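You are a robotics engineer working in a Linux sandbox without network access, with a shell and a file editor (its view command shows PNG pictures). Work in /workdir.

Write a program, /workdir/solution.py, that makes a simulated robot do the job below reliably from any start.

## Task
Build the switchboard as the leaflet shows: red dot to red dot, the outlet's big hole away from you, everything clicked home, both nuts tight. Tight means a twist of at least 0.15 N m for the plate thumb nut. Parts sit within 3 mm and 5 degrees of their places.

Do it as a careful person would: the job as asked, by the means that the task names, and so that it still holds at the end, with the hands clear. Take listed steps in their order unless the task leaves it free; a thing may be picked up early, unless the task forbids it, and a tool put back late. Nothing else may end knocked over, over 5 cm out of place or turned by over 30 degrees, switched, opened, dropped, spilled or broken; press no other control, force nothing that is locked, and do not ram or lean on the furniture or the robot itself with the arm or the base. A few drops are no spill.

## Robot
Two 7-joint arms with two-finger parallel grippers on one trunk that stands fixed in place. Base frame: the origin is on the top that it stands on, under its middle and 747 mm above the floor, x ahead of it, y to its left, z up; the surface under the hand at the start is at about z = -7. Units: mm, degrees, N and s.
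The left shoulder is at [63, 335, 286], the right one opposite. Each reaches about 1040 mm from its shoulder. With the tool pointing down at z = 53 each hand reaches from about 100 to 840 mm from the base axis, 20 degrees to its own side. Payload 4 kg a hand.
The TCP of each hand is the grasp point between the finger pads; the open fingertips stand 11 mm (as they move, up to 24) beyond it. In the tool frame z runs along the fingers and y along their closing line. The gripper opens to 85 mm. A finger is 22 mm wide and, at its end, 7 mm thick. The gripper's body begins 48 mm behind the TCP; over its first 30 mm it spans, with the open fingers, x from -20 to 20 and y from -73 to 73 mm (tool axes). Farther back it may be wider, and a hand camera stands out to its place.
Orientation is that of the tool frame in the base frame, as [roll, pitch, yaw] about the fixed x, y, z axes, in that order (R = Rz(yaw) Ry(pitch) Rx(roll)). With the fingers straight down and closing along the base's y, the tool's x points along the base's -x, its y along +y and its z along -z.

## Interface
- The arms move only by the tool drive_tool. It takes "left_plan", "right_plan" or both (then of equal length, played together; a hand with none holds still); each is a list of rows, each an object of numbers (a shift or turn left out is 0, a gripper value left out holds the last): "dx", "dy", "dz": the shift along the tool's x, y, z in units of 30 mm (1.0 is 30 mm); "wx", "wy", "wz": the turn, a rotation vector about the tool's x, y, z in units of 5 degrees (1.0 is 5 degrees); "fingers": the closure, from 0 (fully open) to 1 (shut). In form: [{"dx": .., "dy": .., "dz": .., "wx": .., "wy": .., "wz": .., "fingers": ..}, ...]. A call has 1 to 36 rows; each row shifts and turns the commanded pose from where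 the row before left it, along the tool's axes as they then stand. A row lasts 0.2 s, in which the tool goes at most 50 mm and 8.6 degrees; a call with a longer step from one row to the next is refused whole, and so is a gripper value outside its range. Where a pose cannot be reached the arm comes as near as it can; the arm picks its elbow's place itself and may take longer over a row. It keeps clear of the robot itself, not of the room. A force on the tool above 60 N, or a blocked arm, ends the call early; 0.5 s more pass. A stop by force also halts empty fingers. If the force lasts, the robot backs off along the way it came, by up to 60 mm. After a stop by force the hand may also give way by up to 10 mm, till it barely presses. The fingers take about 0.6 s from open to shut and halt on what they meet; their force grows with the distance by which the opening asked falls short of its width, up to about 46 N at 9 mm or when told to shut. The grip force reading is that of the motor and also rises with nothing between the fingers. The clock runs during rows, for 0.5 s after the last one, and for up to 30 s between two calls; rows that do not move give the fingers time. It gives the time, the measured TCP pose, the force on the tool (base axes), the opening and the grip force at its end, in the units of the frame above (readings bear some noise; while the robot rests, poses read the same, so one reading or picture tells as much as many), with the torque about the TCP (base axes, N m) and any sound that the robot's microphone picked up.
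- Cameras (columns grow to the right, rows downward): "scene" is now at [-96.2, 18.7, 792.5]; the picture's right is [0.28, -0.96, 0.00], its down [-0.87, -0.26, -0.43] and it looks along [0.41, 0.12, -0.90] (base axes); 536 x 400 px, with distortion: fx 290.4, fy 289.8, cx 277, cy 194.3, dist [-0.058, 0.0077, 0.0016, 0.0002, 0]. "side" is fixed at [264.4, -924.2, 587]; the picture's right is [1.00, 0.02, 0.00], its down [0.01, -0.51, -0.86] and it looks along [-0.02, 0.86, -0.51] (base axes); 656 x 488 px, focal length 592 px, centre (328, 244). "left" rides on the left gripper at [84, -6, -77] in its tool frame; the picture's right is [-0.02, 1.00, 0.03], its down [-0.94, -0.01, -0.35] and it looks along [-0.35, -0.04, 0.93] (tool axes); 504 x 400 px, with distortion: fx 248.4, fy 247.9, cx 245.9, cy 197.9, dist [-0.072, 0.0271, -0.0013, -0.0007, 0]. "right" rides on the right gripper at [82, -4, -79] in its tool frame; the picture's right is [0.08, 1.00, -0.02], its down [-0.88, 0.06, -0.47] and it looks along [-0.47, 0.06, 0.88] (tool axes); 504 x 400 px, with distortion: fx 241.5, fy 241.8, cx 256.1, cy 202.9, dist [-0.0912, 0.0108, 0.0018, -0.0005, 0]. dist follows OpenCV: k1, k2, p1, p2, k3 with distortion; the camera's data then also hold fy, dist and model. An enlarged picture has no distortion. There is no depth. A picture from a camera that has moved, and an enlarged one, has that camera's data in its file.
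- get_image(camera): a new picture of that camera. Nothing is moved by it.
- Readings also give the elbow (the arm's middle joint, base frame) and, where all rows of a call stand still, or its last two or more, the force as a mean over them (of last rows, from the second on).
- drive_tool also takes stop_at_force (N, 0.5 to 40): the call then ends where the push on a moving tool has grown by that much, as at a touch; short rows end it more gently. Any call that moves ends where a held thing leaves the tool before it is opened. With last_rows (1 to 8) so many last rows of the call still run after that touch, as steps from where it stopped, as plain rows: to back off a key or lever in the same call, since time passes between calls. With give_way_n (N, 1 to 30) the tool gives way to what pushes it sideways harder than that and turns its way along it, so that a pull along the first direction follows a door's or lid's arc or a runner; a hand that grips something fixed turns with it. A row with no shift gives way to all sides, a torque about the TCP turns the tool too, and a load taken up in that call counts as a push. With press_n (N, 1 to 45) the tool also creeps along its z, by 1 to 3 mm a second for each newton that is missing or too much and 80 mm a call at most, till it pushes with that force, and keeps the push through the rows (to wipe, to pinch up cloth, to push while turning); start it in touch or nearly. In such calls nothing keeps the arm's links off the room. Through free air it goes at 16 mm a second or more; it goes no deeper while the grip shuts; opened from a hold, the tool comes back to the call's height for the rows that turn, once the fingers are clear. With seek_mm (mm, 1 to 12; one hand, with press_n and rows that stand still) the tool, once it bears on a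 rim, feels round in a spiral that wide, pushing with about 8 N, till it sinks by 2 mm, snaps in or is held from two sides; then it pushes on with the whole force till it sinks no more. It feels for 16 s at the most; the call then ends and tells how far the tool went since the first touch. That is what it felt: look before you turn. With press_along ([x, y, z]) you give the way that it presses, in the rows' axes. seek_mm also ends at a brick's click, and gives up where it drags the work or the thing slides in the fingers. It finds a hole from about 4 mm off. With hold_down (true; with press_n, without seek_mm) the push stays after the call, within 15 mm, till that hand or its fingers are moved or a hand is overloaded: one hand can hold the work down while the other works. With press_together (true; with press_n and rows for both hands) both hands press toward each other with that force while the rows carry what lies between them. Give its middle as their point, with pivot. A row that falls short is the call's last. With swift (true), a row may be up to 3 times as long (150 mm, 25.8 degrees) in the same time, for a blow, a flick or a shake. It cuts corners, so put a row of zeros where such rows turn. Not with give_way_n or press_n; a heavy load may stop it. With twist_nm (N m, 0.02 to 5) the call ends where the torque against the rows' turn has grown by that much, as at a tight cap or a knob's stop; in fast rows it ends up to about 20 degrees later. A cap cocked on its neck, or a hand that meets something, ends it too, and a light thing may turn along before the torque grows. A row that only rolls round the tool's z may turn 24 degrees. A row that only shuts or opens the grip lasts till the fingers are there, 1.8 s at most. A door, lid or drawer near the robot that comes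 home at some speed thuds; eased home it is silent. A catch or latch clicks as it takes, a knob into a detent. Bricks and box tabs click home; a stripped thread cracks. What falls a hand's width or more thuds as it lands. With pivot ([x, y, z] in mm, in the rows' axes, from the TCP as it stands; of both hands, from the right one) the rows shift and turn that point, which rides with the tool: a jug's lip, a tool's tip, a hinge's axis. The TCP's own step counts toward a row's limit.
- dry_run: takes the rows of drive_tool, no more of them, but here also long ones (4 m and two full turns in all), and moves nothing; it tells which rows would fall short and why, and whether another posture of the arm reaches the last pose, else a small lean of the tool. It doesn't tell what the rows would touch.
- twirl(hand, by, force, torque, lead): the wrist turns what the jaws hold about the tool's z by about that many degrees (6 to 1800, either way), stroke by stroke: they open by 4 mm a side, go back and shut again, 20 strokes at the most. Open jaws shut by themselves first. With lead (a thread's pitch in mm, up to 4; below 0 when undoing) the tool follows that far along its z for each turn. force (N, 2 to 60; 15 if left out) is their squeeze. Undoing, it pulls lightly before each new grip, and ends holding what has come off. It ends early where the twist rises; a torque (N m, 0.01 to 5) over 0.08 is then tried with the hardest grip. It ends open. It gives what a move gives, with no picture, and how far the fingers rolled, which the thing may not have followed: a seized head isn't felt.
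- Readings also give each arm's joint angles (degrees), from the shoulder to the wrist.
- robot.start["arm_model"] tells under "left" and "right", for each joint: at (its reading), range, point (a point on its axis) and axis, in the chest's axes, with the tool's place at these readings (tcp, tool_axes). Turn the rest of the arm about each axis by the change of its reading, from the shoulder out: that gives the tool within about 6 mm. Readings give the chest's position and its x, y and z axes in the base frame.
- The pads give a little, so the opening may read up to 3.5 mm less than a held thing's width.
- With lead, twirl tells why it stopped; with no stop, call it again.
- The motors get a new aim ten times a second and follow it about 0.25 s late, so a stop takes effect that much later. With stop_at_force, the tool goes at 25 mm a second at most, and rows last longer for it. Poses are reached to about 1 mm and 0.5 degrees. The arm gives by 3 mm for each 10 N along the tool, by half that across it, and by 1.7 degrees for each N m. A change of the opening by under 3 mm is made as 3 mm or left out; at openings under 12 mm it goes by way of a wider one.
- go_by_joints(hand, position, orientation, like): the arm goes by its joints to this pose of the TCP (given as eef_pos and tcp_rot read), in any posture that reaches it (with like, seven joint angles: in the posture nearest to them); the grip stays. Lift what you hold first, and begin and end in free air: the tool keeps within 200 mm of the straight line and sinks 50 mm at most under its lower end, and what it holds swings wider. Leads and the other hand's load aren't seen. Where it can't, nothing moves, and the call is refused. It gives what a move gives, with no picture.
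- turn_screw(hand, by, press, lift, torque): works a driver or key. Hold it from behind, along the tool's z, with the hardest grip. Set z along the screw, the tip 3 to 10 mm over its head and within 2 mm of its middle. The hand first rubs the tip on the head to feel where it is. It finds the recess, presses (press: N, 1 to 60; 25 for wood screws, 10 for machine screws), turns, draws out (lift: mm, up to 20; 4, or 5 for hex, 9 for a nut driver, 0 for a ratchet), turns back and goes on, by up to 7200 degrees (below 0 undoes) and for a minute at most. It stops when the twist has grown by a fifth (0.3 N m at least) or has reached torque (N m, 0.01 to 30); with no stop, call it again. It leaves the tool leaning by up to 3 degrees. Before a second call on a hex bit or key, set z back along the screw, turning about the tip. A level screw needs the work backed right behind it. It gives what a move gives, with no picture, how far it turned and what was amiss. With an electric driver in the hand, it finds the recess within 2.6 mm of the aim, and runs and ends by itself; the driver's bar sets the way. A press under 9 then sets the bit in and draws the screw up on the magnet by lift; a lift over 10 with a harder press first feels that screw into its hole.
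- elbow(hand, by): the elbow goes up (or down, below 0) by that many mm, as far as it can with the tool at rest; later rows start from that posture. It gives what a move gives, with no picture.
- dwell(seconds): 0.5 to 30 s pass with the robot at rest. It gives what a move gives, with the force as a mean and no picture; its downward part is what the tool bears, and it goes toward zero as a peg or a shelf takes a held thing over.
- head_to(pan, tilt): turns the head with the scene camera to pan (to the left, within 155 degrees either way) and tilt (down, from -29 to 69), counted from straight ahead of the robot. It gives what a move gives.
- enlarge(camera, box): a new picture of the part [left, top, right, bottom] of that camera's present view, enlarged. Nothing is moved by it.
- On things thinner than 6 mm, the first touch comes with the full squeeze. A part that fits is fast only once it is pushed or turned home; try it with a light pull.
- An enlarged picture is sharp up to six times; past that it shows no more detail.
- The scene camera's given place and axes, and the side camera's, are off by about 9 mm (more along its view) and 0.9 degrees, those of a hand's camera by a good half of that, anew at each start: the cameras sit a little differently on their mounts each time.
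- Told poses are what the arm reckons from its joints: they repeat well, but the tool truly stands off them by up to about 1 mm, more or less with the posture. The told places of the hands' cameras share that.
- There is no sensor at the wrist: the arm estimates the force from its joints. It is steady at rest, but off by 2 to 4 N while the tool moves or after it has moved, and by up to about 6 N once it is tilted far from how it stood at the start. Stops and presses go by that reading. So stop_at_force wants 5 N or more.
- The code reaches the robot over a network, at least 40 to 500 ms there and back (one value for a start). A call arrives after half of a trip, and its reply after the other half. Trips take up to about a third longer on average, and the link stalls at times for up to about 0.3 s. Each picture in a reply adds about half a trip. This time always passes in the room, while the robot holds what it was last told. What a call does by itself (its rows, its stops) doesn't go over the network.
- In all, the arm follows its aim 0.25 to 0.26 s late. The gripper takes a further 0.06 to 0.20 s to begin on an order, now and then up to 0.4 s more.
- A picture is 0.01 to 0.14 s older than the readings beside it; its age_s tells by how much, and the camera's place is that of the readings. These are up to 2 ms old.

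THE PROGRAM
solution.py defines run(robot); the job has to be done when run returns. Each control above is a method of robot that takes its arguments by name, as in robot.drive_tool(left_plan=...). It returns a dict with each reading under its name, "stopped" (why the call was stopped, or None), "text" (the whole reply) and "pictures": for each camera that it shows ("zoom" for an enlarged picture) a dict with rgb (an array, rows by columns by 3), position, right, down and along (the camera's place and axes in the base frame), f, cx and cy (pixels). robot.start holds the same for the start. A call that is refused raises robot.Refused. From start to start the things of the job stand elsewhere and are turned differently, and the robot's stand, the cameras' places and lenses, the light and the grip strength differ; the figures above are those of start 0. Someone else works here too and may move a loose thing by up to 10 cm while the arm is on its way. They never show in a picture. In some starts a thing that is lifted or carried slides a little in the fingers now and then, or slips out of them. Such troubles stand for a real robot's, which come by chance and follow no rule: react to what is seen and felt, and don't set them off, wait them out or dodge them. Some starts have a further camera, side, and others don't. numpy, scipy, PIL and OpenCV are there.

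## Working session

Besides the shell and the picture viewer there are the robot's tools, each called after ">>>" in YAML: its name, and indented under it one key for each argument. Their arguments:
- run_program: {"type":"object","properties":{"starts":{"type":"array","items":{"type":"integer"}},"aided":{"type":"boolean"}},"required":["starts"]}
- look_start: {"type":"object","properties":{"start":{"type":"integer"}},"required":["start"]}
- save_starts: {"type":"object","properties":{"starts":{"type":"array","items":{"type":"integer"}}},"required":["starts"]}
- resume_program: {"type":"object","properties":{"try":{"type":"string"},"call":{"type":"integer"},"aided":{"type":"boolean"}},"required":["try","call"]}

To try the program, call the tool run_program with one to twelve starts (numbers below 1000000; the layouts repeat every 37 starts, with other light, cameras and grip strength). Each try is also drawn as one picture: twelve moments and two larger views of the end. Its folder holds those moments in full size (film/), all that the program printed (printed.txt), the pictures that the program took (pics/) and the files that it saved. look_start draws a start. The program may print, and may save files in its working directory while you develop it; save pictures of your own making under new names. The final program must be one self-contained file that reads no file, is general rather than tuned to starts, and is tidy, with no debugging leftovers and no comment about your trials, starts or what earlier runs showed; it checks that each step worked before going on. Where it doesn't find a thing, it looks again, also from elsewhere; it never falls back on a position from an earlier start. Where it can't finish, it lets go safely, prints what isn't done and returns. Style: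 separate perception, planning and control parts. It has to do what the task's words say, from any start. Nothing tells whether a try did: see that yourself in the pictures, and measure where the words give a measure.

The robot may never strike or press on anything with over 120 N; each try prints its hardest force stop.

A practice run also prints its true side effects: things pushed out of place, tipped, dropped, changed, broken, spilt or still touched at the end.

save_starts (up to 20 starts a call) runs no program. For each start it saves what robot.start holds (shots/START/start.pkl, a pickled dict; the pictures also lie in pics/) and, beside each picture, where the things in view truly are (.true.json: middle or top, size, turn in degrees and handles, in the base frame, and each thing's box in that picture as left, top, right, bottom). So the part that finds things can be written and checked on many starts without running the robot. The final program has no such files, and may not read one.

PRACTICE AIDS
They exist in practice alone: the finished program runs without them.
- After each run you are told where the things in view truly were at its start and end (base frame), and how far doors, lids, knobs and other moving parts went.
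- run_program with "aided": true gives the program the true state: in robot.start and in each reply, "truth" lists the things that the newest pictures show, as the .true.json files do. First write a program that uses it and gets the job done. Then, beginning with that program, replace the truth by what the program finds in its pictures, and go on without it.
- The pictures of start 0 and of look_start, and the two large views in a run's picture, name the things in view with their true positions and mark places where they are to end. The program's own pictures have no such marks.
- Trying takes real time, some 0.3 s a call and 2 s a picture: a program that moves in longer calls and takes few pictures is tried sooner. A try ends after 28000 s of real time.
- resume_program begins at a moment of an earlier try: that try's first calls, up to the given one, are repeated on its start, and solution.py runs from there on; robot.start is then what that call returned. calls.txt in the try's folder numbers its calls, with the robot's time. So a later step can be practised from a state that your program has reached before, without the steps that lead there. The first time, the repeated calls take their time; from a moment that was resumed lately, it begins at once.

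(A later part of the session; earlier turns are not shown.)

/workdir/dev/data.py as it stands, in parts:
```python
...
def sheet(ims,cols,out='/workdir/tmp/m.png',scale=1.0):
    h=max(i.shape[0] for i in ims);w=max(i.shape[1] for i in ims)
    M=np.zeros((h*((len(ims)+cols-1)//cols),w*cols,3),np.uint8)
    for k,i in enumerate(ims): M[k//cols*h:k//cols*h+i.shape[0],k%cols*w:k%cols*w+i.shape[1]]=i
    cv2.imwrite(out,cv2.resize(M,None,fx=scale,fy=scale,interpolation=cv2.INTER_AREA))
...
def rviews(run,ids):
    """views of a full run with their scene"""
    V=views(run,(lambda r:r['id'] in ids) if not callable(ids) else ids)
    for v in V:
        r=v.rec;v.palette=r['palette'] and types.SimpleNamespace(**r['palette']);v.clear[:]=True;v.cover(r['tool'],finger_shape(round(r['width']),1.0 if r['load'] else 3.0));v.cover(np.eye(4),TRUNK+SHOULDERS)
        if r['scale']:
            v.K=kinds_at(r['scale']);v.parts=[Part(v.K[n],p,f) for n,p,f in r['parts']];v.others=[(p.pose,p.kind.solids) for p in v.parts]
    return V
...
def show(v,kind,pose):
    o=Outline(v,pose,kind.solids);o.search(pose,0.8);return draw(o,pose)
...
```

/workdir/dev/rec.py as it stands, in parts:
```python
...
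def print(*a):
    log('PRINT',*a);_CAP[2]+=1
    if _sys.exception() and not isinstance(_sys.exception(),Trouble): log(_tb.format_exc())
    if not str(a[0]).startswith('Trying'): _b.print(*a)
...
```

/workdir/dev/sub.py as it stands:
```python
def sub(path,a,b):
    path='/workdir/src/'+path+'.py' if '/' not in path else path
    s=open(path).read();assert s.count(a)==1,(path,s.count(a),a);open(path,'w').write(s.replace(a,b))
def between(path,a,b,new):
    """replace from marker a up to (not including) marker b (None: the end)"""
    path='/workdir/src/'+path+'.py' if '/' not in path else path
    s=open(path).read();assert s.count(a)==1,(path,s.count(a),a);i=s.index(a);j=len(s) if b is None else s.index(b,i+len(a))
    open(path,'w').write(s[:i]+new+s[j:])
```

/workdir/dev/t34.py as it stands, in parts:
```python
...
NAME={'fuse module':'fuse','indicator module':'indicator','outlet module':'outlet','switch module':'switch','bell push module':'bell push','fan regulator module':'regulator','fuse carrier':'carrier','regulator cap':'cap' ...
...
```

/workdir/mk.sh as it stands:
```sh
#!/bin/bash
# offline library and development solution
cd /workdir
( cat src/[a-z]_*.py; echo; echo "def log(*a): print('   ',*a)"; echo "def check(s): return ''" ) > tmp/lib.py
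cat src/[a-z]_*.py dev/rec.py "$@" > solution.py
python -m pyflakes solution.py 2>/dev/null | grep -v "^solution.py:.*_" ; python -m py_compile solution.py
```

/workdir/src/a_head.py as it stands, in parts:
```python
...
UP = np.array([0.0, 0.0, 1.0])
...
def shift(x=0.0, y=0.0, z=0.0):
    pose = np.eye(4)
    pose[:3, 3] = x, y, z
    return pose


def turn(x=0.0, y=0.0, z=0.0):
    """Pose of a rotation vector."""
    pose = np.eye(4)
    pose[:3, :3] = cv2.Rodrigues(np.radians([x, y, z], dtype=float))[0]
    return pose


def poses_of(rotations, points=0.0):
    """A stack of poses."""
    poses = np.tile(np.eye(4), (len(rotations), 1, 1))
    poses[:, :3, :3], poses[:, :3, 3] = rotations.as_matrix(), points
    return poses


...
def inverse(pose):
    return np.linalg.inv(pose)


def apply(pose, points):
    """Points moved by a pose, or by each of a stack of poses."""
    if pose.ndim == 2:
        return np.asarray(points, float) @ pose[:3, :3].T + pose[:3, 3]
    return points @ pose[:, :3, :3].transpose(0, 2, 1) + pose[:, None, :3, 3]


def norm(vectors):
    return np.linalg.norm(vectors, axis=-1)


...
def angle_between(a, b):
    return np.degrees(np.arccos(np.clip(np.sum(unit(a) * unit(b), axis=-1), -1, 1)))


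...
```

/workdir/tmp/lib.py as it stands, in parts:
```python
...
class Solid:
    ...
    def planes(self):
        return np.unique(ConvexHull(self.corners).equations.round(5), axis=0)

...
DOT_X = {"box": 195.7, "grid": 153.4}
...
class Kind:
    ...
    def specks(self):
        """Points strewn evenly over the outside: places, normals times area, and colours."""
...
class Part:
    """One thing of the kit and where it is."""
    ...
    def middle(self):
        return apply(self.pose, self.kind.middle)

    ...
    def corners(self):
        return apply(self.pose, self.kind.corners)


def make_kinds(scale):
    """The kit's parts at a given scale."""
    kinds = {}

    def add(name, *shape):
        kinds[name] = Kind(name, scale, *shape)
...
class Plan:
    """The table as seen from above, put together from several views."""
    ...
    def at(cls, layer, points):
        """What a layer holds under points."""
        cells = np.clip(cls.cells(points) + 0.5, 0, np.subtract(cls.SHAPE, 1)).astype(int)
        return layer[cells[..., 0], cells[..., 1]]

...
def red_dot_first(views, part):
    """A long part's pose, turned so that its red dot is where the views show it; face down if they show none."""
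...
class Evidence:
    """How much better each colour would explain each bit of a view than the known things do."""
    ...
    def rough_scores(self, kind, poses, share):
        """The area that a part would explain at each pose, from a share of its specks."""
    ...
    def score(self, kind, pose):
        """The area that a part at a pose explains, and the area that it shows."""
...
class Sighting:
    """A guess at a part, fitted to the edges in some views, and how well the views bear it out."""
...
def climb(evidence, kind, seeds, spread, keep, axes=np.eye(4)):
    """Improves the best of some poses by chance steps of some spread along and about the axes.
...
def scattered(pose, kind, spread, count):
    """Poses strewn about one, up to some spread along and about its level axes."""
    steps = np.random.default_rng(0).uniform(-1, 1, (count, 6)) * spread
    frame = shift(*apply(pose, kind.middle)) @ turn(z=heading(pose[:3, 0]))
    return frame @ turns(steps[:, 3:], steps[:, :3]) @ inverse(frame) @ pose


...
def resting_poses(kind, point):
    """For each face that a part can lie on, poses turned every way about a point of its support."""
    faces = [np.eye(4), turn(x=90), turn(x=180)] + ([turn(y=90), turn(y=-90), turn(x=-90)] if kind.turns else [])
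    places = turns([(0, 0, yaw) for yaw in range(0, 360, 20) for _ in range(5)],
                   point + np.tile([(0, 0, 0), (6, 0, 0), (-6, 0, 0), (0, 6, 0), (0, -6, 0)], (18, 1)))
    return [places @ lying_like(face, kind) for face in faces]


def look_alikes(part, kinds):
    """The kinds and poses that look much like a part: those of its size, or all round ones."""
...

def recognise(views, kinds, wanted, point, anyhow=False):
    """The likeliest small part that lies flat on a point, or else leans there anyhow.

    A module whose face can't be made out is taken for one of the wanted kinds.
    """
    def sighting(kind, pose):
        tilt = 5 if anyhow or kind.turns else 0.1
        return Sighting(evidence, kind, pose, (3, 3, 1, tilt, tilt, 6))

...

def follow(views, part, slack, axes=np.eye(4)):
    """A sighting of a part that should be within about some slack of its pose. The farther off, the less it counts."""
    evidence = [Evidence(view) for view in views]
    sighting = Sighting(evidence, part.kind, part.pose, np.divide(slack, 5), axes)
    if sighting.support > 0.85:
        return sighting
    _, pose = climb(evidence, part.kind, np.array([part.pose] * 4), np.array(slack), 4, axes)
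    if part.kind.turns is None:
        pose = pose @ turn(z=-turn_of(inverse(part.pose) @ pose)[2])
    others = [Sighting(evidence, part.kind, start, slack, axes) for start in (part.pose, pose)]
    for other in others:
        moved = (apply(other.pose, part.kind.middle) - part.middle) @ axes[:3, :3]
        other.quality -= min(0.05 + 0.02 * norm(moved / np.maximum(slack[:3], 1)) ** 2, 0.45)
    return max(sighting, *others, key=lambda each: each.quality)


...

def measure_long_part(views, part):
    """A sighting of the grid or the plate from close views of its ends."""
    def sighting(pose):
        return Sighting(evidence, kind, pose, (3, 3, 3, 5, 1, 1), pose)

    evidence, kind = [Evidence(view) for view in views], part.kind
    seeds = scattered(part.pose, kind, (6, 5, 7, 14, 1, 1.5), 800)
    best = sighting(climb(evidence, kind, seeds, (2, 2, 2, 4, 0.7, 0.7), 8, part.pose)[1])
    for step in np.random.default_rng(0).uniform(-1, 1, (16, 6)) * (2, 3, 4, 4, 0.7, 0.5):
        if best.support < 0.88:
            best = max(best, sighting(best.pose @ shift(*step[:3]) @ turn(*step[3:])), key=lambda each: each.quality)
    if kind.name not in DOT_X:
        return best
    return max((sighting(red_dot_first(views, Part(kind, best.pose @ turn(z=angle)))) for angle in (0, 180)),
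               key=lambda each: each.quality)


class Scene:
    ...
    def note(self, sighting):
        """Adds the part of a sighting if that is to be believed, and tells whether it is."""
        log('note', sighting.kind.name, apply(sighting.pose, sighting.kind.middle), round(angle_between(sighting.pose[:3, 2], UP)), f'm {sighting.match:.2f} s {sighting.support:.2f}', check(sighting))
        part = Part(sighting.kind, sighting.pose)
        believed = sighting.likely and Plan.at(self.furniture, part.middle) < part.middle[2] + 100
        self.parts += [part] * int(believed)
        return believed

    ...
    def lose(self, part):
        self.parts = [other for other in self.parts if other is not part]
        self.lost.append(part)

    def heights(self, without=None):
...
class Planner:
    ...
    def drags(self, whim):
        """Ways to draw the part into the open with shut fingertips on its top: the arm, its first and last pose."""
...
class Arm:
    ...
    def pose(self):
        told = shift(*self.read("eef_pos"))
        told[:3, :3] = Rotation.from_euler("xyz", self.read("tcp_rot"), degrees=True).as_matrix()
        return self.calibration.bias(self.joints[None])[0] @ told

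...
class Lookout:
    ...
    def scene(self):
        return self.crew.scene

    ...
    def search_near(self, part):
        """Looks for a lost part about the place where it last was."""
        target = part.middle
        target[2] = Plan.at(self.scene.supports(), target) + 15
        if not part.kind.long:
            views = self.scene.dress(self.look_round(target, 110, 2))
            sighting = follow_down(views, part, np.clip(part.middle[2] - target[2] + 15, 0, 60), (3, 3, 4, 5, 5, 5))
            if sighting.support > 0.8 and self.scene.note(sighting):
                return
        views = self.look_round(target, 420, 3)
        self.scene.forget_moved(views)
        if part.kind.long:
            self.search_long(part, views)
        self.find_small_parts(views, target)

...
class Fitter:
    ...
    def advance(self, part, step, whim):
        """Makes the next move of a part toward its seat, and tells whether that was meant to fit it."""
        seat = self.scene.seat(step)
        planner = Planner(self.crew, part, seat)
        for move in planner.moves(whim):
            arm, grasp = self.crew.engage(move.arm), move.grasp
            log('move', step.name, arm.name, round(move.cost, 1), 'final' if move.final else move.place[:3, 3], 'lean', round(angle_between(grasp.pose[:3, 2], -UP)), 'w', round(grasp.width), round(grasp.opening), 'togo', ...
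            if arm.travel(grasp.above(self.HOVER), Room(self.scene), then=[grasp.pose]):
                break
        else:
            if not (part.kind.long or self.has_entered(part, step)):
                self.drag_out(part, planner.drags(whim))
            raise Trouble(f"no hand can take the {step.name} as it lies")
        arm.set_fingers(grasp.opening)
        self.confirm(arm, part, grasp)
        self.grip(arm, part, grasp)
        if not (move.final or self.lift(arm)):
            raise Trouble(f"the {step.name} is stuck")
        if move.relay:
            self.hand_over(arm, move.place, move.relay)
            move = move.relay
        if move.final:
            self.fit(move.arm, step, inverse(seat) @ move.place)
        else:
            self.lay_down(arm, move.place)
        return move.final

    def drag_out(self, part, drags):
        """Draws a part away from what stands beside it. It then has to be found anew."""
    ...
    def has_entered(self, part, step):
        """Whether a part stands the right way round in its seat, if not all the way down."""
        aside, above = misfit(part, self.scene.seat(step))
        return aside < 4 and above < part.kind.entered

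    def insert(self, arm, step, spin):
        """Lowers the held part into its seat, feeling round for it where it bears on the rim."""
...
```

>>> run_program:
  starts: [74,76,79,80,81,82]
  aided: true

```text
start 74: the program ran to its end; ended at 4479 s after 2371 calls; force stops 0; side effects: none; picture: runs/043_start74/film.png
truly, at the start (base frame, mm): module grid middle [398.0, 291.0, 7.0], turned -84.0 degrees; face plate middle [507.0, -232.0, 3.0], turned -86.0 degrees; fuse module middle [347.0, -274.0, 5.0], turned -163.0 degrees; indicator module middle [8.0, 158.0, 5.0], turned 34.0 degrees; outlet module middle [195.0, 594.0, 8.0], turned 123.0 degrees; switch module middle [258.0, 395.0, 5.0], turned 170.0 degrees; switch module middle [295.0, 465.0, 5.0], turned 169.0 degrees; switch module middle [164.0, 242.0, 5.0], turned -48.0 degrees; switch module middle [121.0, 524.0, 5.0], turned 70.0 degrees; switch module middle [418.0, -401.0, 5.0], turned 13.0 degrees; bell push module middle [345.0, -388.0, 5.0], turned 83.0 degrees; fan regulator module middle [280.0, -197.0, 14.0], turned 50.0 degrees; fuse carrier middle [194.0, -285.0, 0.0], turned 66.0 degrees; regulator cap middle [269.0, -283.0, 1.0], turned 23.0 degrees; plate thumb nut middle [212.0, 310.0, 1.0], turned 32.0 degrees; plate thumb nut middle [125.0, -138.0, 1.0], turned -67.0 degrees
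truly, at the end (base frame, mm): module grid middle [283.0, 61.0, 44.0], turned -84.0 degrees; face plate middle [283.0, 62.0, 52.0], turned -84.0 degrees; fuse module middle [269.0, 191.0, 50.0], turned -84.0 degrees; indicator module middle [272.0, 167.0, 48.0], turned 96.0 degrees; outlet module middle [275.0, 132.0, 47.0], turned -84.0 degrees; switch module middle [282.0, 73.0, 49.0], turned -84.0 degrees; switch module middle [285.0, 49.0, 49.0], turned -83.0 degrees; switch module middle [280.0, 96.0, 49.0], turned -83.0 degrees; switch module middle [290.0, 2.0, 49.0], turned -83.0 degrees; switch module middle [288.0, 26.0, 49.0], turned -83.0 degrees; bell push module middle [293.0, -21.0, 49.0], turned -83.0 degrees; fan regulator module middle [297.0, -57.0, 52.0], turned 96.0 degrees; fuse carrier middle [194.0, -285.0, 0.0], turned 66.0 degrees; regulator cap middle [292.0, -109.0, 68.0], turned 11.0 degrees; plate thumb nut middle [212.0, 310.0, 1.0], turned 32.0 degrees; plate thumb nut middle [125.0, -138.0, 1.0], turned -67.0 degrees
DEV CAP

start 76: the program ran to its end; ended at 738 s after 409 calls; force stops 0; side effects: none; picture: runs/043_start76/film.png
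truly, at the start (base frame, mm): module grid middle [416.0, -18.0, 3.0], turned -108.0 degrees; face plate middle [443.0, 481.0, 6.0], turned 102.0 degrees; fuse module middle [254.0, -238.0, 3.0], turned -31.0 degrees; indicator module middle [401.0, 795.0, 3.0], turned 76.0 degrees; outlet module middle [135.0, 509.0, 7.0], turned -88.0 degrees; switch module middle [298.0, -114.0, 3.0], turned 161.0 degrees; switch module middle [332.0, 544.0, 3.0], turned -25.0 degrees; switch module middle [180.0, 378.0, 3.0], turned -159.0 degrees; switch module middle [119.0, 639.0, 3.0], turned 153.0 degrees; switch module middle [288.0, 631.0, 3.0], turned 157.0 degrees; bell push module middle [307.0, -33.0, 3.0], turned 52.0 degrees; fan regulator module middle [124.0, 24.0, 13.0], turned -141.0 degrees; fuse carrier middle [140.0, -239.0, -1.0], turned -108.0 degrees; regulator cap middle [170.0, 149.0, 0.0], turned 102.0 degrees; plate thumb nut middle [202.0, -56.0, 0.0], turned -73.0 degrees; plate thumb nut middle [133.0, 284.0, 0.0], turned -40.0 degrees
truly, at the end (base frame, mm): module grid middle [297.0, 266.0, 43.0], turned -96.0 degrees; face plate middle [443.0, 481.0, 6.0], turned 102.0 degrees; fuse module middle [311.0, 398.0, 49.0], turned 84.0 degrees; indicator module middle [309.0, 337.0, 52.0], turned 162.0 degrees; outlet module middle [135.0, 509.0, 7.0], turned -88.0 degrees; switch module middle [298.0, -114.0, 3.0], turned 161.0 degrees; switch module middle [332.0, 544.0, 3.0], turned -25.0 degrees; switch module middle [180.0, 378.0, 3.0], turned -159.0 degrees; switch module middle [119.0, 639.0, 3.0], turned 153.0 degrees; switch module middle [288.0, 631.0, 3.0], turned 157.0 degrees; bell push module middle [307.0, -33.0, 3.0], turned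 52.0 degrees; fan regulator module middle [124.0, 24.0, 13.0], turned -141.0 degrees; fuse carrier middle [140.0, -239.0, -1.0], turned -108.0 degrees; regulator cap middle [170.0, 149.0, 0.0], turned 102.0 degrees; plate thumb nut middle [202.0, -56.0, 0.0], turned -73.0 degrees; plate thumb nut middle [133.0, 284.0, 0.0], turned -40.0 degrees
DEV CAP

start 79: the program ran to its end; ended at 2481 s after 1205 calls; force stops 0; side effects: none; picture: runs/043_start79/film.png
truly, at the start (base frame, mm): module grid middle [443.0, 157.0, 13.0], turned -91.0 degrees; face plate middle [466.0, -251.0, 13.0], turned -95.0 degrees; fuse module middle [77.0, 217.0, 11.0], turned 55.0 degrees; indicator module middle [325.0, -338.0, 11.0], turned 52.0 degrees; outlet module middle [519.0, 150.0, 14.0], turned 148.0 degrees; switch module middle [139.0, -51.0, 11.0], turned -112.0 degrees; switch module middle [204.0, 364.0, 11.0], turned -26.0 degrees; switch module middle [261.0, 321.0, 11.0], turned -146.0 degrees; switch module middle [241.0, -495.0, 11.0], turned 147.0 degrees; switch module middle [309.0, -423.0, 11.0], turned -150.0 degrees; bell push module middle [297.0, 233.0, 11.0], turned -77.0 degrees; fan regulator module middle [97.0, -236.0, 20.0], turned -179.0 degrees; fuse carrier middle [186.0, -379.0, 6.0], turned -178.0 degrees; regulator cap middle [179.0, -213.0, 7.0], turned -176.0 degrees; plate thumb nut middle [215.0, -140.0, 7.0], turned -135.0 degrees; plate thumb nut middle [166.0, 190.0, 7.0], turned 116.0 degrees
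truly, at the end (base frame, mm): module grid middle [316.0, -58.0, 49.0], turned -87.0 degrees; face plate middle [316.0, -57.0, 58.0], turned -87.0 degrees; fuse module middle [310.0, 73.0, 55.0], turned -87.0 degrees; indicator module middle [311.0, 49.0, 54.0], turned 93.0 degrees; outlet module middle [313.0, 13.0, 53.0], turned -87.0 degrees; switch module middle [314.0, -22.0, 55.0], turned -86.0 degrees; switch module middle [319.0, -117.0, 55.0], turned -87.0 degrees; switch module middle [316.0, -46.0, 55.0], turned -87.0 degrees; switch module middle [318.0, -93.0, 55.0], turned -87.0 degrees; switch module middle [317.0, -69.0, 55.0], turned -87.0 degrees; bell push module middle [320.0, -140.0, 55.0], turned -88.0 degrees; fan regulator module middle [322.0, -176.0, 58.0], turned -87.0 degrees; fuse carrier middle [310.0, 73.0, 79.0], turned -88.0 degrees; regulator cap middle [322.0, -176.0, 76.0], turned -155.0 degrees; plate thumb nut middle [324.0, -226.0, 70.0], turned 92.0 degrees; plate thumb nut middle [307.0, 112.0, 70.0], turned -43.0 degrees
The switchboard is built.

start 80: the program ran to its end; ended at 2893 s after 1373 calls; force stops 0; side effects: none; picture: runs/043_start80/film.png
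truly, at the start (base frame, mm): module grid middle [447.0, 231.0, 6.0], turned -87.0 degrees; face plate middle [440.0, -205.0, 6.0], turned -109.0 degrees; fuse module middle [480.0, -445.0, 4.0], turned 175.0 degrees; indicator module middle [563.0, -182.0, 4.0], turned -167.0 degrees; outlet module middle [126.0, 412.0, 8.0], turned -47.0 degrees; switch module middle [100.0, -179.0, 4.0], turned 71.0 degrees; switch module middle [216.0, 356.0, 4.0], turned 14.0 degrees; switch module middle [188.0, -464.0, 4.0], turned -39.0 degrees; switch module middle [290.0, 516.0, 4.0], turned -69.0 degrees; switch module middle [183.0, 454.0, 4.0], turned -127.0 degrees; bell push module middle [145.0, 136.0, 4.0], turned 85.0 degrees; fan regulator module middle [168.0, -44.0, 14.0], turned 101.0 degrees; fuse carrier middle [182.0, -237.0, 0.0], turned 150.0 degrees; regulator cap middle [159.0, 268.0, 0.0], turned 88.0 degrees; plate thumb nut middle [325.0, 327.0, 0.0], turned 2.0 degrees; plate thumb nut middle [220.0, -326.0, 0.0], turned 145.0 degrees
truly, at the end (base frame, mm): module grid middle [300.0, 31.0, 46.0], turned -92.0 degrees; face plate middle [301.0, 32.0, 54.0], turned -92.0 degrees; fuse module middle [305.0, 171.0, 52.0], turned -92.0 degrees; indicator module middle [304.0, 145.0, 51.0], turned 88.0 degrees; outlet module middle [303.0, 107.0, 49.0], turned -92.0 degrees; switch module middle [302.0, 69.0, 52.0], turned -92.0 degrees; switch module middle [298.0, -32.0, 52.0], turned -92.0 degrees; switch module middle [299.0, -7.0, 52.0], turned -92.0 degrees; switch module middle [300.0, 18.0, 52.0], turned -92.0 degrees; switch module middle [301.0, 44.0, 52.0], turned -92.0 degrees; bell push module middle [298.0, -58.0, 52.0], turned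 -92.0 degrees; fan regulator module middle [296.0, -96.0, 55.0], turned 88.0 degrees; fuse carrier middle [305.0, 171.0, 77.0], turned 88.0 degrees; regulator cap middle [296.0, -96.0, 74.0], turned 153.0 degrees; plate thumb nut middle [306.0, 213.0, 67.0], turned -46.0 degrees; plate thumb nut middle [294.0, -150.0, 67.0], turned 98.0 degrees
The switchboard is built.

start 81: the program ran to its end; ended at 3488 s after 1714 calls; force stops 0; side effects: none; picture: runs/043_start81/film.png
truly, at the start (base frame, mm): module grid middle [407.0, -290.0, 8.0], turned 100.0 degrees; face plate middle [397.0, 139.0, 8.0], turned 84.0 degrees; fuse module middle [25.0, -415.0, 6.0], turned 74.0 degrees; indicator module middle [294.0, 424.0, 6.0], turned -71.0 degrees; outlet module middle [115.0, -203.0, 10.0], turned 75.0 degrees; switch module middle [485.0, -298.0, 6.0], turned -87.0 degrees; switch module middle [268.0, 232.0, 6.0], turned 112.0 degrees; switch module middle [281.0, -456.0, 6.0], turned 32.0 degrees; switch module middle [252.0, 337.0, 6.0], turned -96.0 degrees; switch module middle [161.0, 320.0, 6.0], turned -174.0 degrees; bell push module middle [333.0, -556.0, 6.0], turned -168.0 degrees; fan regulator module middle [18.0, 149.0, 15.0], turned 132.0 degrees; fuse carrier middle [154.0, -110.0, 2.0], turned 67.0 degrees; regulator cap middle [186.0, 208.0, 2.0], turned 38.0 degrees; plate thumb nut middle [131.0, 28.0, 2.0], turned -68.0 degrees; plate thumb nut middle [181.0, -312.0, 2.0], turned 110.0 degrees
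truly, at the end (base frame, mm): module grid middle [275.0, -74.0, 47.0], turned -87.0 degrees; face plate middle [276.0, -75.0, 55.0], turned 93.0 degrees; fuse module middle [267.0, 61.0, 52.0], turned 94.0 degrees; indicator module middle [269.0, 37.0, 52.0], turned 94.0 degrees; outlet module middle [271.0, 0.0, 50.0], turned -87.0 degrees; switch module middle [275.0, -62.0, 52.0], turned -87.0 degrees; switch module middle [273.0, -37.0, 52.0], turned -87.0 degrees; switch module middle [276.0, -87.0, 52.0], turned -87.0 degrees; switch module middle [279.0, -136.0, 53.0], turned -86.0 degrees; switch module middle [278.0, -112.0, 52.0], turned -87.0 degrees; bell push module middle [281.0, -161.0, 52.0], turned -87.0 degrees; fan regulator module middle [283.0, -198.0, 55.0], turned 93.0 degrees; fuse carrier middle [267.0, 61.0, 77.0], turned 94.0 degrees; regulator cap middle [283.0, -198.0, 74.0], turned 102.0 degrees; plate thumb nut middle [264.0, 103.0, 68.0], turned 82.0 degrees; plate thumb nut middle [286.0, -251.0, 68.0], turned -26.0 degrees
The switchboard is built.

start 82: the program ran to its end; ended at 3017 s after 1378 calls; force stops 0; side effects: none; picture: runs/043_start82/film.png
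truly, at the start (base frame, mm): module grid middle [480.0, 34.0, 6.0], turned 104.0 degrees; face plate middle [513.0, -456.0, 6.0], turned 106.0 degrees; fuse module middle [375.0, -555.0, 4.0], turned 120.0 degrees; indicator module middle [363.0, -727.0, 4.0], turned 86.0 degrees; outlet module middle [235.0, -225.0, 7.0], turned 179.0 degrees; switch module middle [226.0, 22.0, 4.0], turned 71.0 degrees; switch module middle [196.0, -328.0, 4.0], turned -24.0 degrees; switch module middle [24.0, 143.0, 4.0], turned 33.0 degrees; switch module middle [363.0, 21.0, 4.0], turned 114.0 degrees; switch module middle [220.0, 226.0, 4.0], turned 14.0 degrees; bell push module middle [281.0, 95.0, 4.0], turned 169.0 degrees; fan regulator module middle [93.0, -9.0, 13.0], turned 10.0 degrees; fuse carrier middle [567.0, -395.0, -1.0], turned 160.0 degrees; regulator cap middle [371.0, -485.0, 0.0], turned 42.0 degrees; plate thumb nut middle [123.0, -391.0, 0.0], turned -44.0 degrees; plate thumb nut middle [143.0, -233.0, 0.0], turned 133.0 degrees
truly, at the end (base frame, mm): module grid middle [338.0, -227.0, 45.0], turned -83.0 degrees; face plate middle [338.0, -227.0, 54.0], turned 96.0 degrees; fuse module middle [323.0, -88.0, 51.0], turned 96.0 degrees; indicator module middle [325.0, -113.0, 50.0], turned 96.0 degrees; outlet module middle [329.0, -151.0, 49.0], turned -83.0 degrees; switch module middle [337.0, -214.0, 51.0], turned -83.0 degrees; switch module middle [334.0, -189.0, 51.0], turned -83.0 degrees; switch module middle [346.0, -290.0, 51.0], turned -83.0 degrees; switch module middle [340.0, -239.0, 51.0], turned -83.0 degrees; switch module middle [343.0, -265.0, 51.0], turned -83.0 degrees; bell push module middle [348.0, -315.0, 51.0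], turned -83.0 degrees; fan regulator module middle [352.0, -353.0, 54.0], turned -83.0 degrees; fuse carrier middle [323.0, -88.0, 77.0], turned 97.0 degrees; regulator cap middle [352.0, -353.0, 73.0], turned 22.0 degrees; plate thumb nut middle [358.0, -408.0, 67.0], turned 18.0 degrees; plate thumb nut middle [318.0, -47.0, 67.0], turned 134.0 degrees
The switchboard is built.
```

```bash
cd /workdir && cat > dev/last.sh <<'E'
#!/bin/bash
# last.sh RUN [lines]: events since the last accepted part
n=$(grep -n ACCEPT /workdir/runs/$1/out.txt | tail -1 | cut -d: -f1); tail -n +${n:-1} /workdir/runs/$1/out.txt | grep -E "${3:-ACCEPT|DROP|dropped|PRINT|note|move |dragged}" | sed 's/array//g;s/\[ */[/g;s/  */ /g;s/PRINT Trying again://' | cut -c1-125 | head -${2:-14}
E
chmod +x dev/last.sh; grep -c Traceback runs/043*/out.txt | tr '\n' ' '; dev/last.sh 043_start74 16; echo; dev/last.sh 043_start76 40 | tail -22 | head -16
```

```text
runs/043_start74/out.txt:2 runs/043_start76/out.txt:2 runs/043_start79/out.txt:0 runs/043_start80/out.txt:0 runs/043_start81/out.txt:0 runs/043_start82/out.txt:0 [2389 c1302] ACCEPT plate
[2389 c1302] move cap left 1.4 final lean 0 w 27 47 togo 0.0
[2404 c1312] DROP cap 11 16
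[2408 c1313] dropped at [296.7 -56.2 121.8]
[2409 c1314]  the cap slipped in the left hand.
[2446 c1340] note cap [292.2 -109.5 63.2] 177 m 0.36 s 0.51 T [0.2 -0.5 -4.8] tilt 22
[2472 c1346] note cap [275. -48.4 18.2] 90 m -0.27 s 0.65 T none
[2503 c1357] note nut [351.9 -146.6 16.4] 90 m -0.30 s 0.25 T none
[2513 c1363] note nut [251.9 -157.3 16.3] 90 m -0.28 s 0.23 T none
[2522 c1369] note cap [431.5 -140. 17.5] 90 m -0.99 s 0.13 T none
[2532 c1375] note cap [430.1 -14.3 17.5] 90 m -0.77 s 0.24 T none
[2601 c1423] note cap [447.2 -274.9 17.5] 90 m -0.94 s 0.19 T none
[2612 c1429] note carrier [268.8 0.9 12.1] 90 m -0.82 s 0.50 T none
[2620 c1435] note nut [239.6 -114.2 4.5] 90 m -0.28 s 0.07 T none
[2640 c1442] note cap [-90.9 57.1 1.2] 0 m 0.54 s 0.07 T none
[2655 c1449] note cap [471.2 -218.5 18.1] 90 m -0.98 s 0.19 T none

[660 c359] ACCEPT fuse
[663 c361] move indicator left 13.3 [324. 722. 7.9] lean 28 w 41 61 togo 0.0
[699 c379] move indicator left 4.8 final lean 11 w 41 61 togo 0.0
[711 c389] DROP indicator 17 21
[716 c390] dropped at [305.4 375.8 114.8]
[717 c391]  the indicator slipped in the left hand.
[724 c398] note indicator [306.5 395.2 29.6] 12 m -0.04 s 0.85 T WRONG fuse [-4.5 -2.8 -19.4] tilt 1
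[724 c398]  no hand can take the indicator as it lies.
[726 c399]  no hand can take the indicator as it lies.
[727 c400]  no hand can take the indicator as it lies.
[728 c401]  no hand can take the indicator as it lies.
[730 c402]  no hand can take the indicator as it lies.
[731 c403]  no hand can take the indicator as it lies.
[732 c404]  no hand can take the indicator as it lies.
[733 c405]  no hand can take the indicator as it lies.
[734 c406]  no hand can take the indicator as it lies.
```

```bash
cd /workdir && export OMP_NUM_THREADS=1; grep -A30 Traceback runs/043_start76/out.txt | grep -E "Error|Exit" | head -2; dev/last.sh 043_start74 99 "note.*T \[" ; cat > dev/t70.py <<'E'
from data import *
from t34 import NAME
import glob
def hard(pat):
  for d in sorted(sum((glob.glob(f'/workdir/runs/{a}') for a in pat),[])):
    run=d.split('/')[-1];V=rviews(run,lambda r:'inspect_small' in r['tag'] and 'survey' not in r['tag'])
    for key,W in itertools.groupby(V,lambda v:tuple(v.rec['args'][0])):
        W=list(W)[:3];place=np.array(key)-12*UP;T=W[-1].rec['truth'];T=(T['things'] if isinstance(T,dict) else T) or []
        T=[t for t in T if norm((t['centre']-place)[:2])<22 and NAME.get(t['name']) not in(None,'grid','plate') and min(norm(p.middle-t['centre']) for p in W[0].parts)>6]
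        if T and len(W)==3:
            kinds=[k for n,k in W[0].K.items() if not k.long and not any(p.fitted and p.kind is k and n not in('switch','nut') for p in W[0].parts)]
            yield run,W,place,kinds,W[0].K[NAME[T[0]['name']]],T[0]
if __name__=='__main__':
  ims=[]
  for run,W,place,kinds,k,T in hard(sys.argv[2:]):
    t=time.time();s=recognise(W,kinds,[k],place,True);e=norm(apply(s.pose,s.kind.middle)-T['centre']);tl=angle_between(s.pose[:3,2],UP)
    bad=e>2.5 or abs(tl-T['tilt'])>10 or s.kind is not k or not s.likely
    print(run[1:3]+run[-2:],W[0].id,f"{k.name} {s.match:.2f} {s.support:.2f}"+(f" !!{s.kind.name} e{e:.0f} {tl:.0f}/{T['tilt']} {time.time()-t:.0f}s" if bad else ''),end='; ',flush=True)
    if bad: ims.append(show(W[1],s.kind,s.pose))
  if ims: sheet(ims,4,out=f'/workdir/tmp/{sys.argv[1]}.png',scale=.5)
E
python dev/t70.py m '043*' '032*' > tmp/o1.txt & python dev/t70.py m2 '042*' '040*' '035*' > tmp/o2.txt; wait; cat tmp/o1.txt; echo; cat tmp/o2.txt
```

```text
    if self.reading['time']>_CAP[0] or _CAP[2]>_CAP[1]: raise SystemExit('dev cap')
SystemExit: dev cap
[2446 c1340] note cap [292.2 -109.5 63.2] 177 m 0.36 s 0.51 T [0.2 -0.5 -4.8] tilt 22
[2983 c1624] note cap [291.4 -109. 64.7] 2 m 0.56 s 0.55 T [-0.6 0. -3.3] tilt 22
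[4456 c2362] note nut [128.3 -141.3 20.3] 90 m -0.12 s 0.41 T [3.3 -3.3 19.3] tilt 0
32t7 462 indicator 0.75 0.93; 32t7 587 outlet 0.69 0.99; 32t7 790 switch 0.32 0.86; 4374 1334 cap 0.36 0.51 !!cap e5 177/22 19s; 4374 1618 cap 0.56 0.55 !!cap e3 2/22 20s; 4380 807 switch 0.24 0.99; 4382 774 regulator 0.68 1.00; 4382 818 regulator 0.72 0.96; 4382 1051 carrier 0.71 0.88; 
3544 779 cap 0.74 0.95; 3544 1330 cap 0.76 0.84; 3545 900 cap 0.13 0.50 !!nut e5 89/88 21s; 3545 968 cap 0.22 0.91; 3548 509 fuse 0.61 0.82; 4051 841 bell push 0.36 0.88; 4056 1497 carrier 0.77 0.92; 4274 442 fuse 0.29 0.87; 4279 1036 cap 0.54 0.95; 
```

```bash
cd /workdir && export OMP_NUM_THREADS=1 && cat > tmp/e.py <<'E'
import sys; sys.path.insert(0,'dev')
from sub import *
between('g_recognise','def recognise(views','def follow(views','''def polished(sighting, refit, spread, tries):
    """A sighting with little support, bettered by fitting it anew from poses strewn about it."""
    kind = sighting.kind
    for step in np.random.default_rng(0).uniform(-1, 1, (tries, 6)) * spread:
        if sighting.support < 0.88:
            start = sighting.pose @ shift(*kind.middle + step[:3]) @ turn(*step[3:]) @ shift(*-kind.middle)
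            sighting = max(sighting, refit(kind, start), key=lambda each: each.quality)
    return sighting


def recognise(views, kinds, wanted, point, anyhow=False):
    """The likeliest small part that lies flat on a point, or else leans there anyhow.

    A module whose face can't be made out is taken for one of the wanted kinds.
    """
    def sighting(kind, pose):
        tilt = 5 if anyhow or kind.turns else 0.1
        return Sighting(evidence, kind, pose, (3, 3, 1 + anyhow, tilt, tilt, 6))

    evidence = [Evidence(view) for view in views]
    best = max((sighting(*guess) for guess in rough_guesses(evidence, kinds, point, anyhow)[:6]),
               key=lambda each: each.merit)
    if best.kind.in_row:
        alike = look_alikes(polished(best, sighting, (3, 3, 3, 15, 15, 15), 40 * anyhow), kinds)
        return sighting(*max(alike, key=lambda guess: sum(each.score(*guess)[0] + 25 * (guess[0] in wanted)
                                                          for each in evidence)))
    alike, foot = look_alikes(best, kinds), np.append(apply(best.pose, best.kind.middle)[:2], point[2])
    for kind in [kind for kind in kinds if not (kind.turns or best.kind.turns)]:
        upright, sideways, upended = resting_poses(kind, foot)
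        alike += [(kind, pose) for pose in (upright[0], upended[0], *sideways[::5])]
    found = sorted((sighting(*guess) for guess in alike), key=lambda each: each.edges)
    unlike = {(each.kind, round(each.pose[2, 2])): each for each in found}.values()
    return max((polished(sighting(each.kind, each.pose), sighting, (4, 4, 4, 25, 25, 25), 40 * anyhow)
                for each in {*unlike, *found[-4:]}), key=lambda each: each.edges * (1 + 0.03 * each.pose[2, 2]))


''')
sub('g_recognise','def polished(','''def rough_guesses(evidence, kinds, point, anyhow):
    """Kinds and poses of parts that lie flat on a point, or lean there anyhow; those first whose colours fit best."""
    starts = sorted(((kind, seeds) for kind in kinds for seeds in resting_poses(kind, point)),
                    key=lambda start: -sum(each.rough_scores(*start, 0.2) for each in evidence).max())
    guesses = [(*climb(evidence, kind, seeds, (3.5, 3.5, 0.5, 0, 0, 10), 4), kind) for kind, seeds in starts[:16]]
    if anyhow:
        places = point + np.random.default_rng(0).uniform((-9, -9, -8), (9, 9, 30), (3000, 3))
        for kind in kinds:
            seeds = poses_of(Rotation.random(3000, 0), places) @ shift(*-kind.middle)
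            guesses.append((*climb(evidence, kind, seeds, (3, 3, 3, 12, 12, 12), 50), kind))
    return [(kind, pose) for _, pose, kind in sorted(guesses, key=lambda guess: -guess[0])]


def polished(''')
between('g_recognise','def measure_long_part(',None,'''def measure_long_part(views, part):
    """A sighting of the grid or the plate from close views of its ends."""
    def sighting(kind, pose):
        return Sighting(evidence, kind, pose, (3, 3, 3, 5, 1, 1), pose)

    evidence, kind = [Evidence(view) for view in views], part.kind
    seeds = scattered(part.pose, kind, (6, 5, 7, 14, 1, 1.5), 800)
    _, pose = climb(evidence, kind, seeds, (2, 2, 2, 4, 0.7, 0.7), 8, part.pose)
    best = polished(sighting(kind, pose), sighting, (2, 3, 4, 4, 0.7, 0.5), 16)
    if kind.name not in DOT_X:
        return best
    return max((sighting(kind, red_dot_first(views, Part(kind, best.pose @ turn(z=angle)))) for angle in (0, 180)),
               key=lambda each: each.quality)
''')
sub('h_scene','''        believed = sighting.likely and Plan.at(self.furniture, part.middle) < part.middle[2] + 100
''','''        believed = (sighting.likely and Plan.at(self.furniture, part.middle) < part.middle[2] + 100
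                    and not any(other.fitted and part.overlap(other) > 0.08 for other in self.parts))
''')
sub('b_solid','''        return apply(self.pose, self.kind.corners)
''','''        return apply(self.pose, self.kind.corners)

    def overlap(self, other):
        """The share of this part's outside that would lie well within another part."""
        points = apply(inverse(other.pose) @ self.pose, self.kind.specks[0])
        return np.mean(np.any([np.all(points @ solid.planes[:, :3].T + solid.planes[:, 3] < -1.5, axis=1)
                               for solid in other.kind.solids], axis=0))
''')
sub('r_handle','''            if not (part.kind.long or self.has_entered(part, step)):
                self.drag_out(part, planner.drags(whim))
''','''            if not (part.kind.long or self.has_entered(part, step)):
                self.drag_out(part, planner.drags(whim))
            self.scene.lose(part)
''')
sub('h_scene','''        self.lost.append(part)
''','''        self.lost = [other for other in self.lost if other is not part] + [part]
''')
sub('q_look','if sighting.support > 0.8 and self.scene.note(sighting):','if sighting.support > 0.8 and sighting.match > 0.05 and self.scene.note(sighting):')
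E
python tmp/e.py; ./mk.sh; python dev/t70.py m '043*' '032*' > tmp/o1.txt & python dev/t70.py m2 '042*' '040*' '035*' > tmp/o2.txt; wait; cat tmp/o1.txt; echo; cat tmp/o2.txt
```

```text
32t7 462 indicator 0.75 0.93; 32t7 587 outlet 0.69 0.99; 32t7 790 switch 0.32 0.85; 4374 1334 cap 0.39 0.93; 4374 1618 cap 0.60 0.94; 4380 807 switch 0.24 0.99; 4382 774 regulator 0.68 1.00; 4382 818 regulator 0.72 0.96; 4382 1051 carrier 0.71 0.88; 
3544 779 cap 0.74 0.96; 3544 1330 cap 0.76 0.84; 3545 900 cap 0.03 0.53 !!cap e3 151/88 32s; 3545 968 cap 0.22 0.91; 3548 509 fuse 0.61 0.82; 4051 841 bell push 0.36 0.89; 4056 1497 carrier 0.77 0.92; 4274 442 fuse 0.29 0.87; 4279 1036 cap 0.54 0.96; 
```

```bash
cd /workdir && ls && wc -l src/* && cat mk.sh final.sh && ls runs | tail -30 && ls dev tmp
```

```text
__pycache__
dev
final.sh
mk.sh
pics
runs
shots
solution.py
src
start0
tmp
   121 src/a_head.py
   245 src/b_solid.py
   132 src/c_view.py
    85 src/d_calib.py
   135 src/e_fit.py
   164 src/f_survey.py
   310 src/g_recognise.py
   148 src/h_scene.py
    87 src/k_kin.py
   144 src/l_room.py
   290 src/n_plan.py
   212 src/p_arm.py
   247 src/q_look.py
   315 src/r_handle.py
    37 src/s_job.py
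  2672 total
#!/bin/bash
# offline library and development solution
cd /workdir
( cat src/[a-z]_*.py; echo; echo "def log(*a): print('   ',*a)"; echo "def check(s): return ''" ) > tmp/lib.py
cat src/[a-z]_*.py dev/rec.py "$@" > solution.py
python -m pyflakes solution.py 2>/dev/null | grep -v "^solution.py:.*_" ; python -m py_compile solution.py
#!/bin/bash
# the finished program: src without its log lines
cd /workdir
cat src/[a-z]_*.py | grep -v "^ *log(" > ${1:-solution.py}
python -m py_compile ${1:-solution.py}
034_start55
035_start43
035_start44
035_start45
035_start46
035_start47
035_start48
036_start43
037_start43
038_start48
039_start48
040_start49
040_start50
040_start51
040_start52
040_start54
040_start56
041_start51
042_start74
042_start75
042_start76
042_start77
042_start78
042_start79
043_start74
043_start76
043_start79
043_start80
043_start81
043_start82
dev:
base0.py
d.sh
data.py
e1.py
e2.py
exp.py
l.sh
last.sh
mkresume.py
mon.sh
mont.py
p.sh
r.sh
rec.py
sub.py
t1.py
t10.py
t11.py
t12.py
t13.py
t14.py
t15.py
t16.py
t17.py
t18.py
t19.py
t2.py
t20.py
t21.py
t22.py
t23.py
t3.py
t30.py
t31.py
t32.py
t33.py
t34.py
t35.py
t36.py
t37.py
t38.py
t39.py
t4.py
t40.py
t41.py
t42.py
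t43.py
t44.py
t45.py
t46.py
t47.py
t48.py
t49.py
t5.py
t50.py
t51.py
t52.py
t53.py
t54.py
t55.py
t6.py
t60.py
t61.py
t62.py
t63.py
t64.py
t65.py
t66.py
t67.py
t68.py
t69.py
t7.py
t70.py
t8.py
t9.py
tab.py
v.py

tmp:
__pycache__
a.png
a.txt
b.png
b.py
b.txt
c.png
cal.pkl
d.png
e.py
final.py
lib.py
m.png
m2.png
o1
o1.txt
o2
o2.txt
rec0.pkl
rec14.pkl
rec2.pkl
rec3.pkl
rec4.pkl
rec8.pkl
rec9.pkl
resume.py
src_022
src_023
src_030
src_033
src_034
src_039
src_041
tr.pkl
x_drag.py
x_drop.py
x_drop2.py
x_drop3.py
x_nut.py
x_seed.py
```

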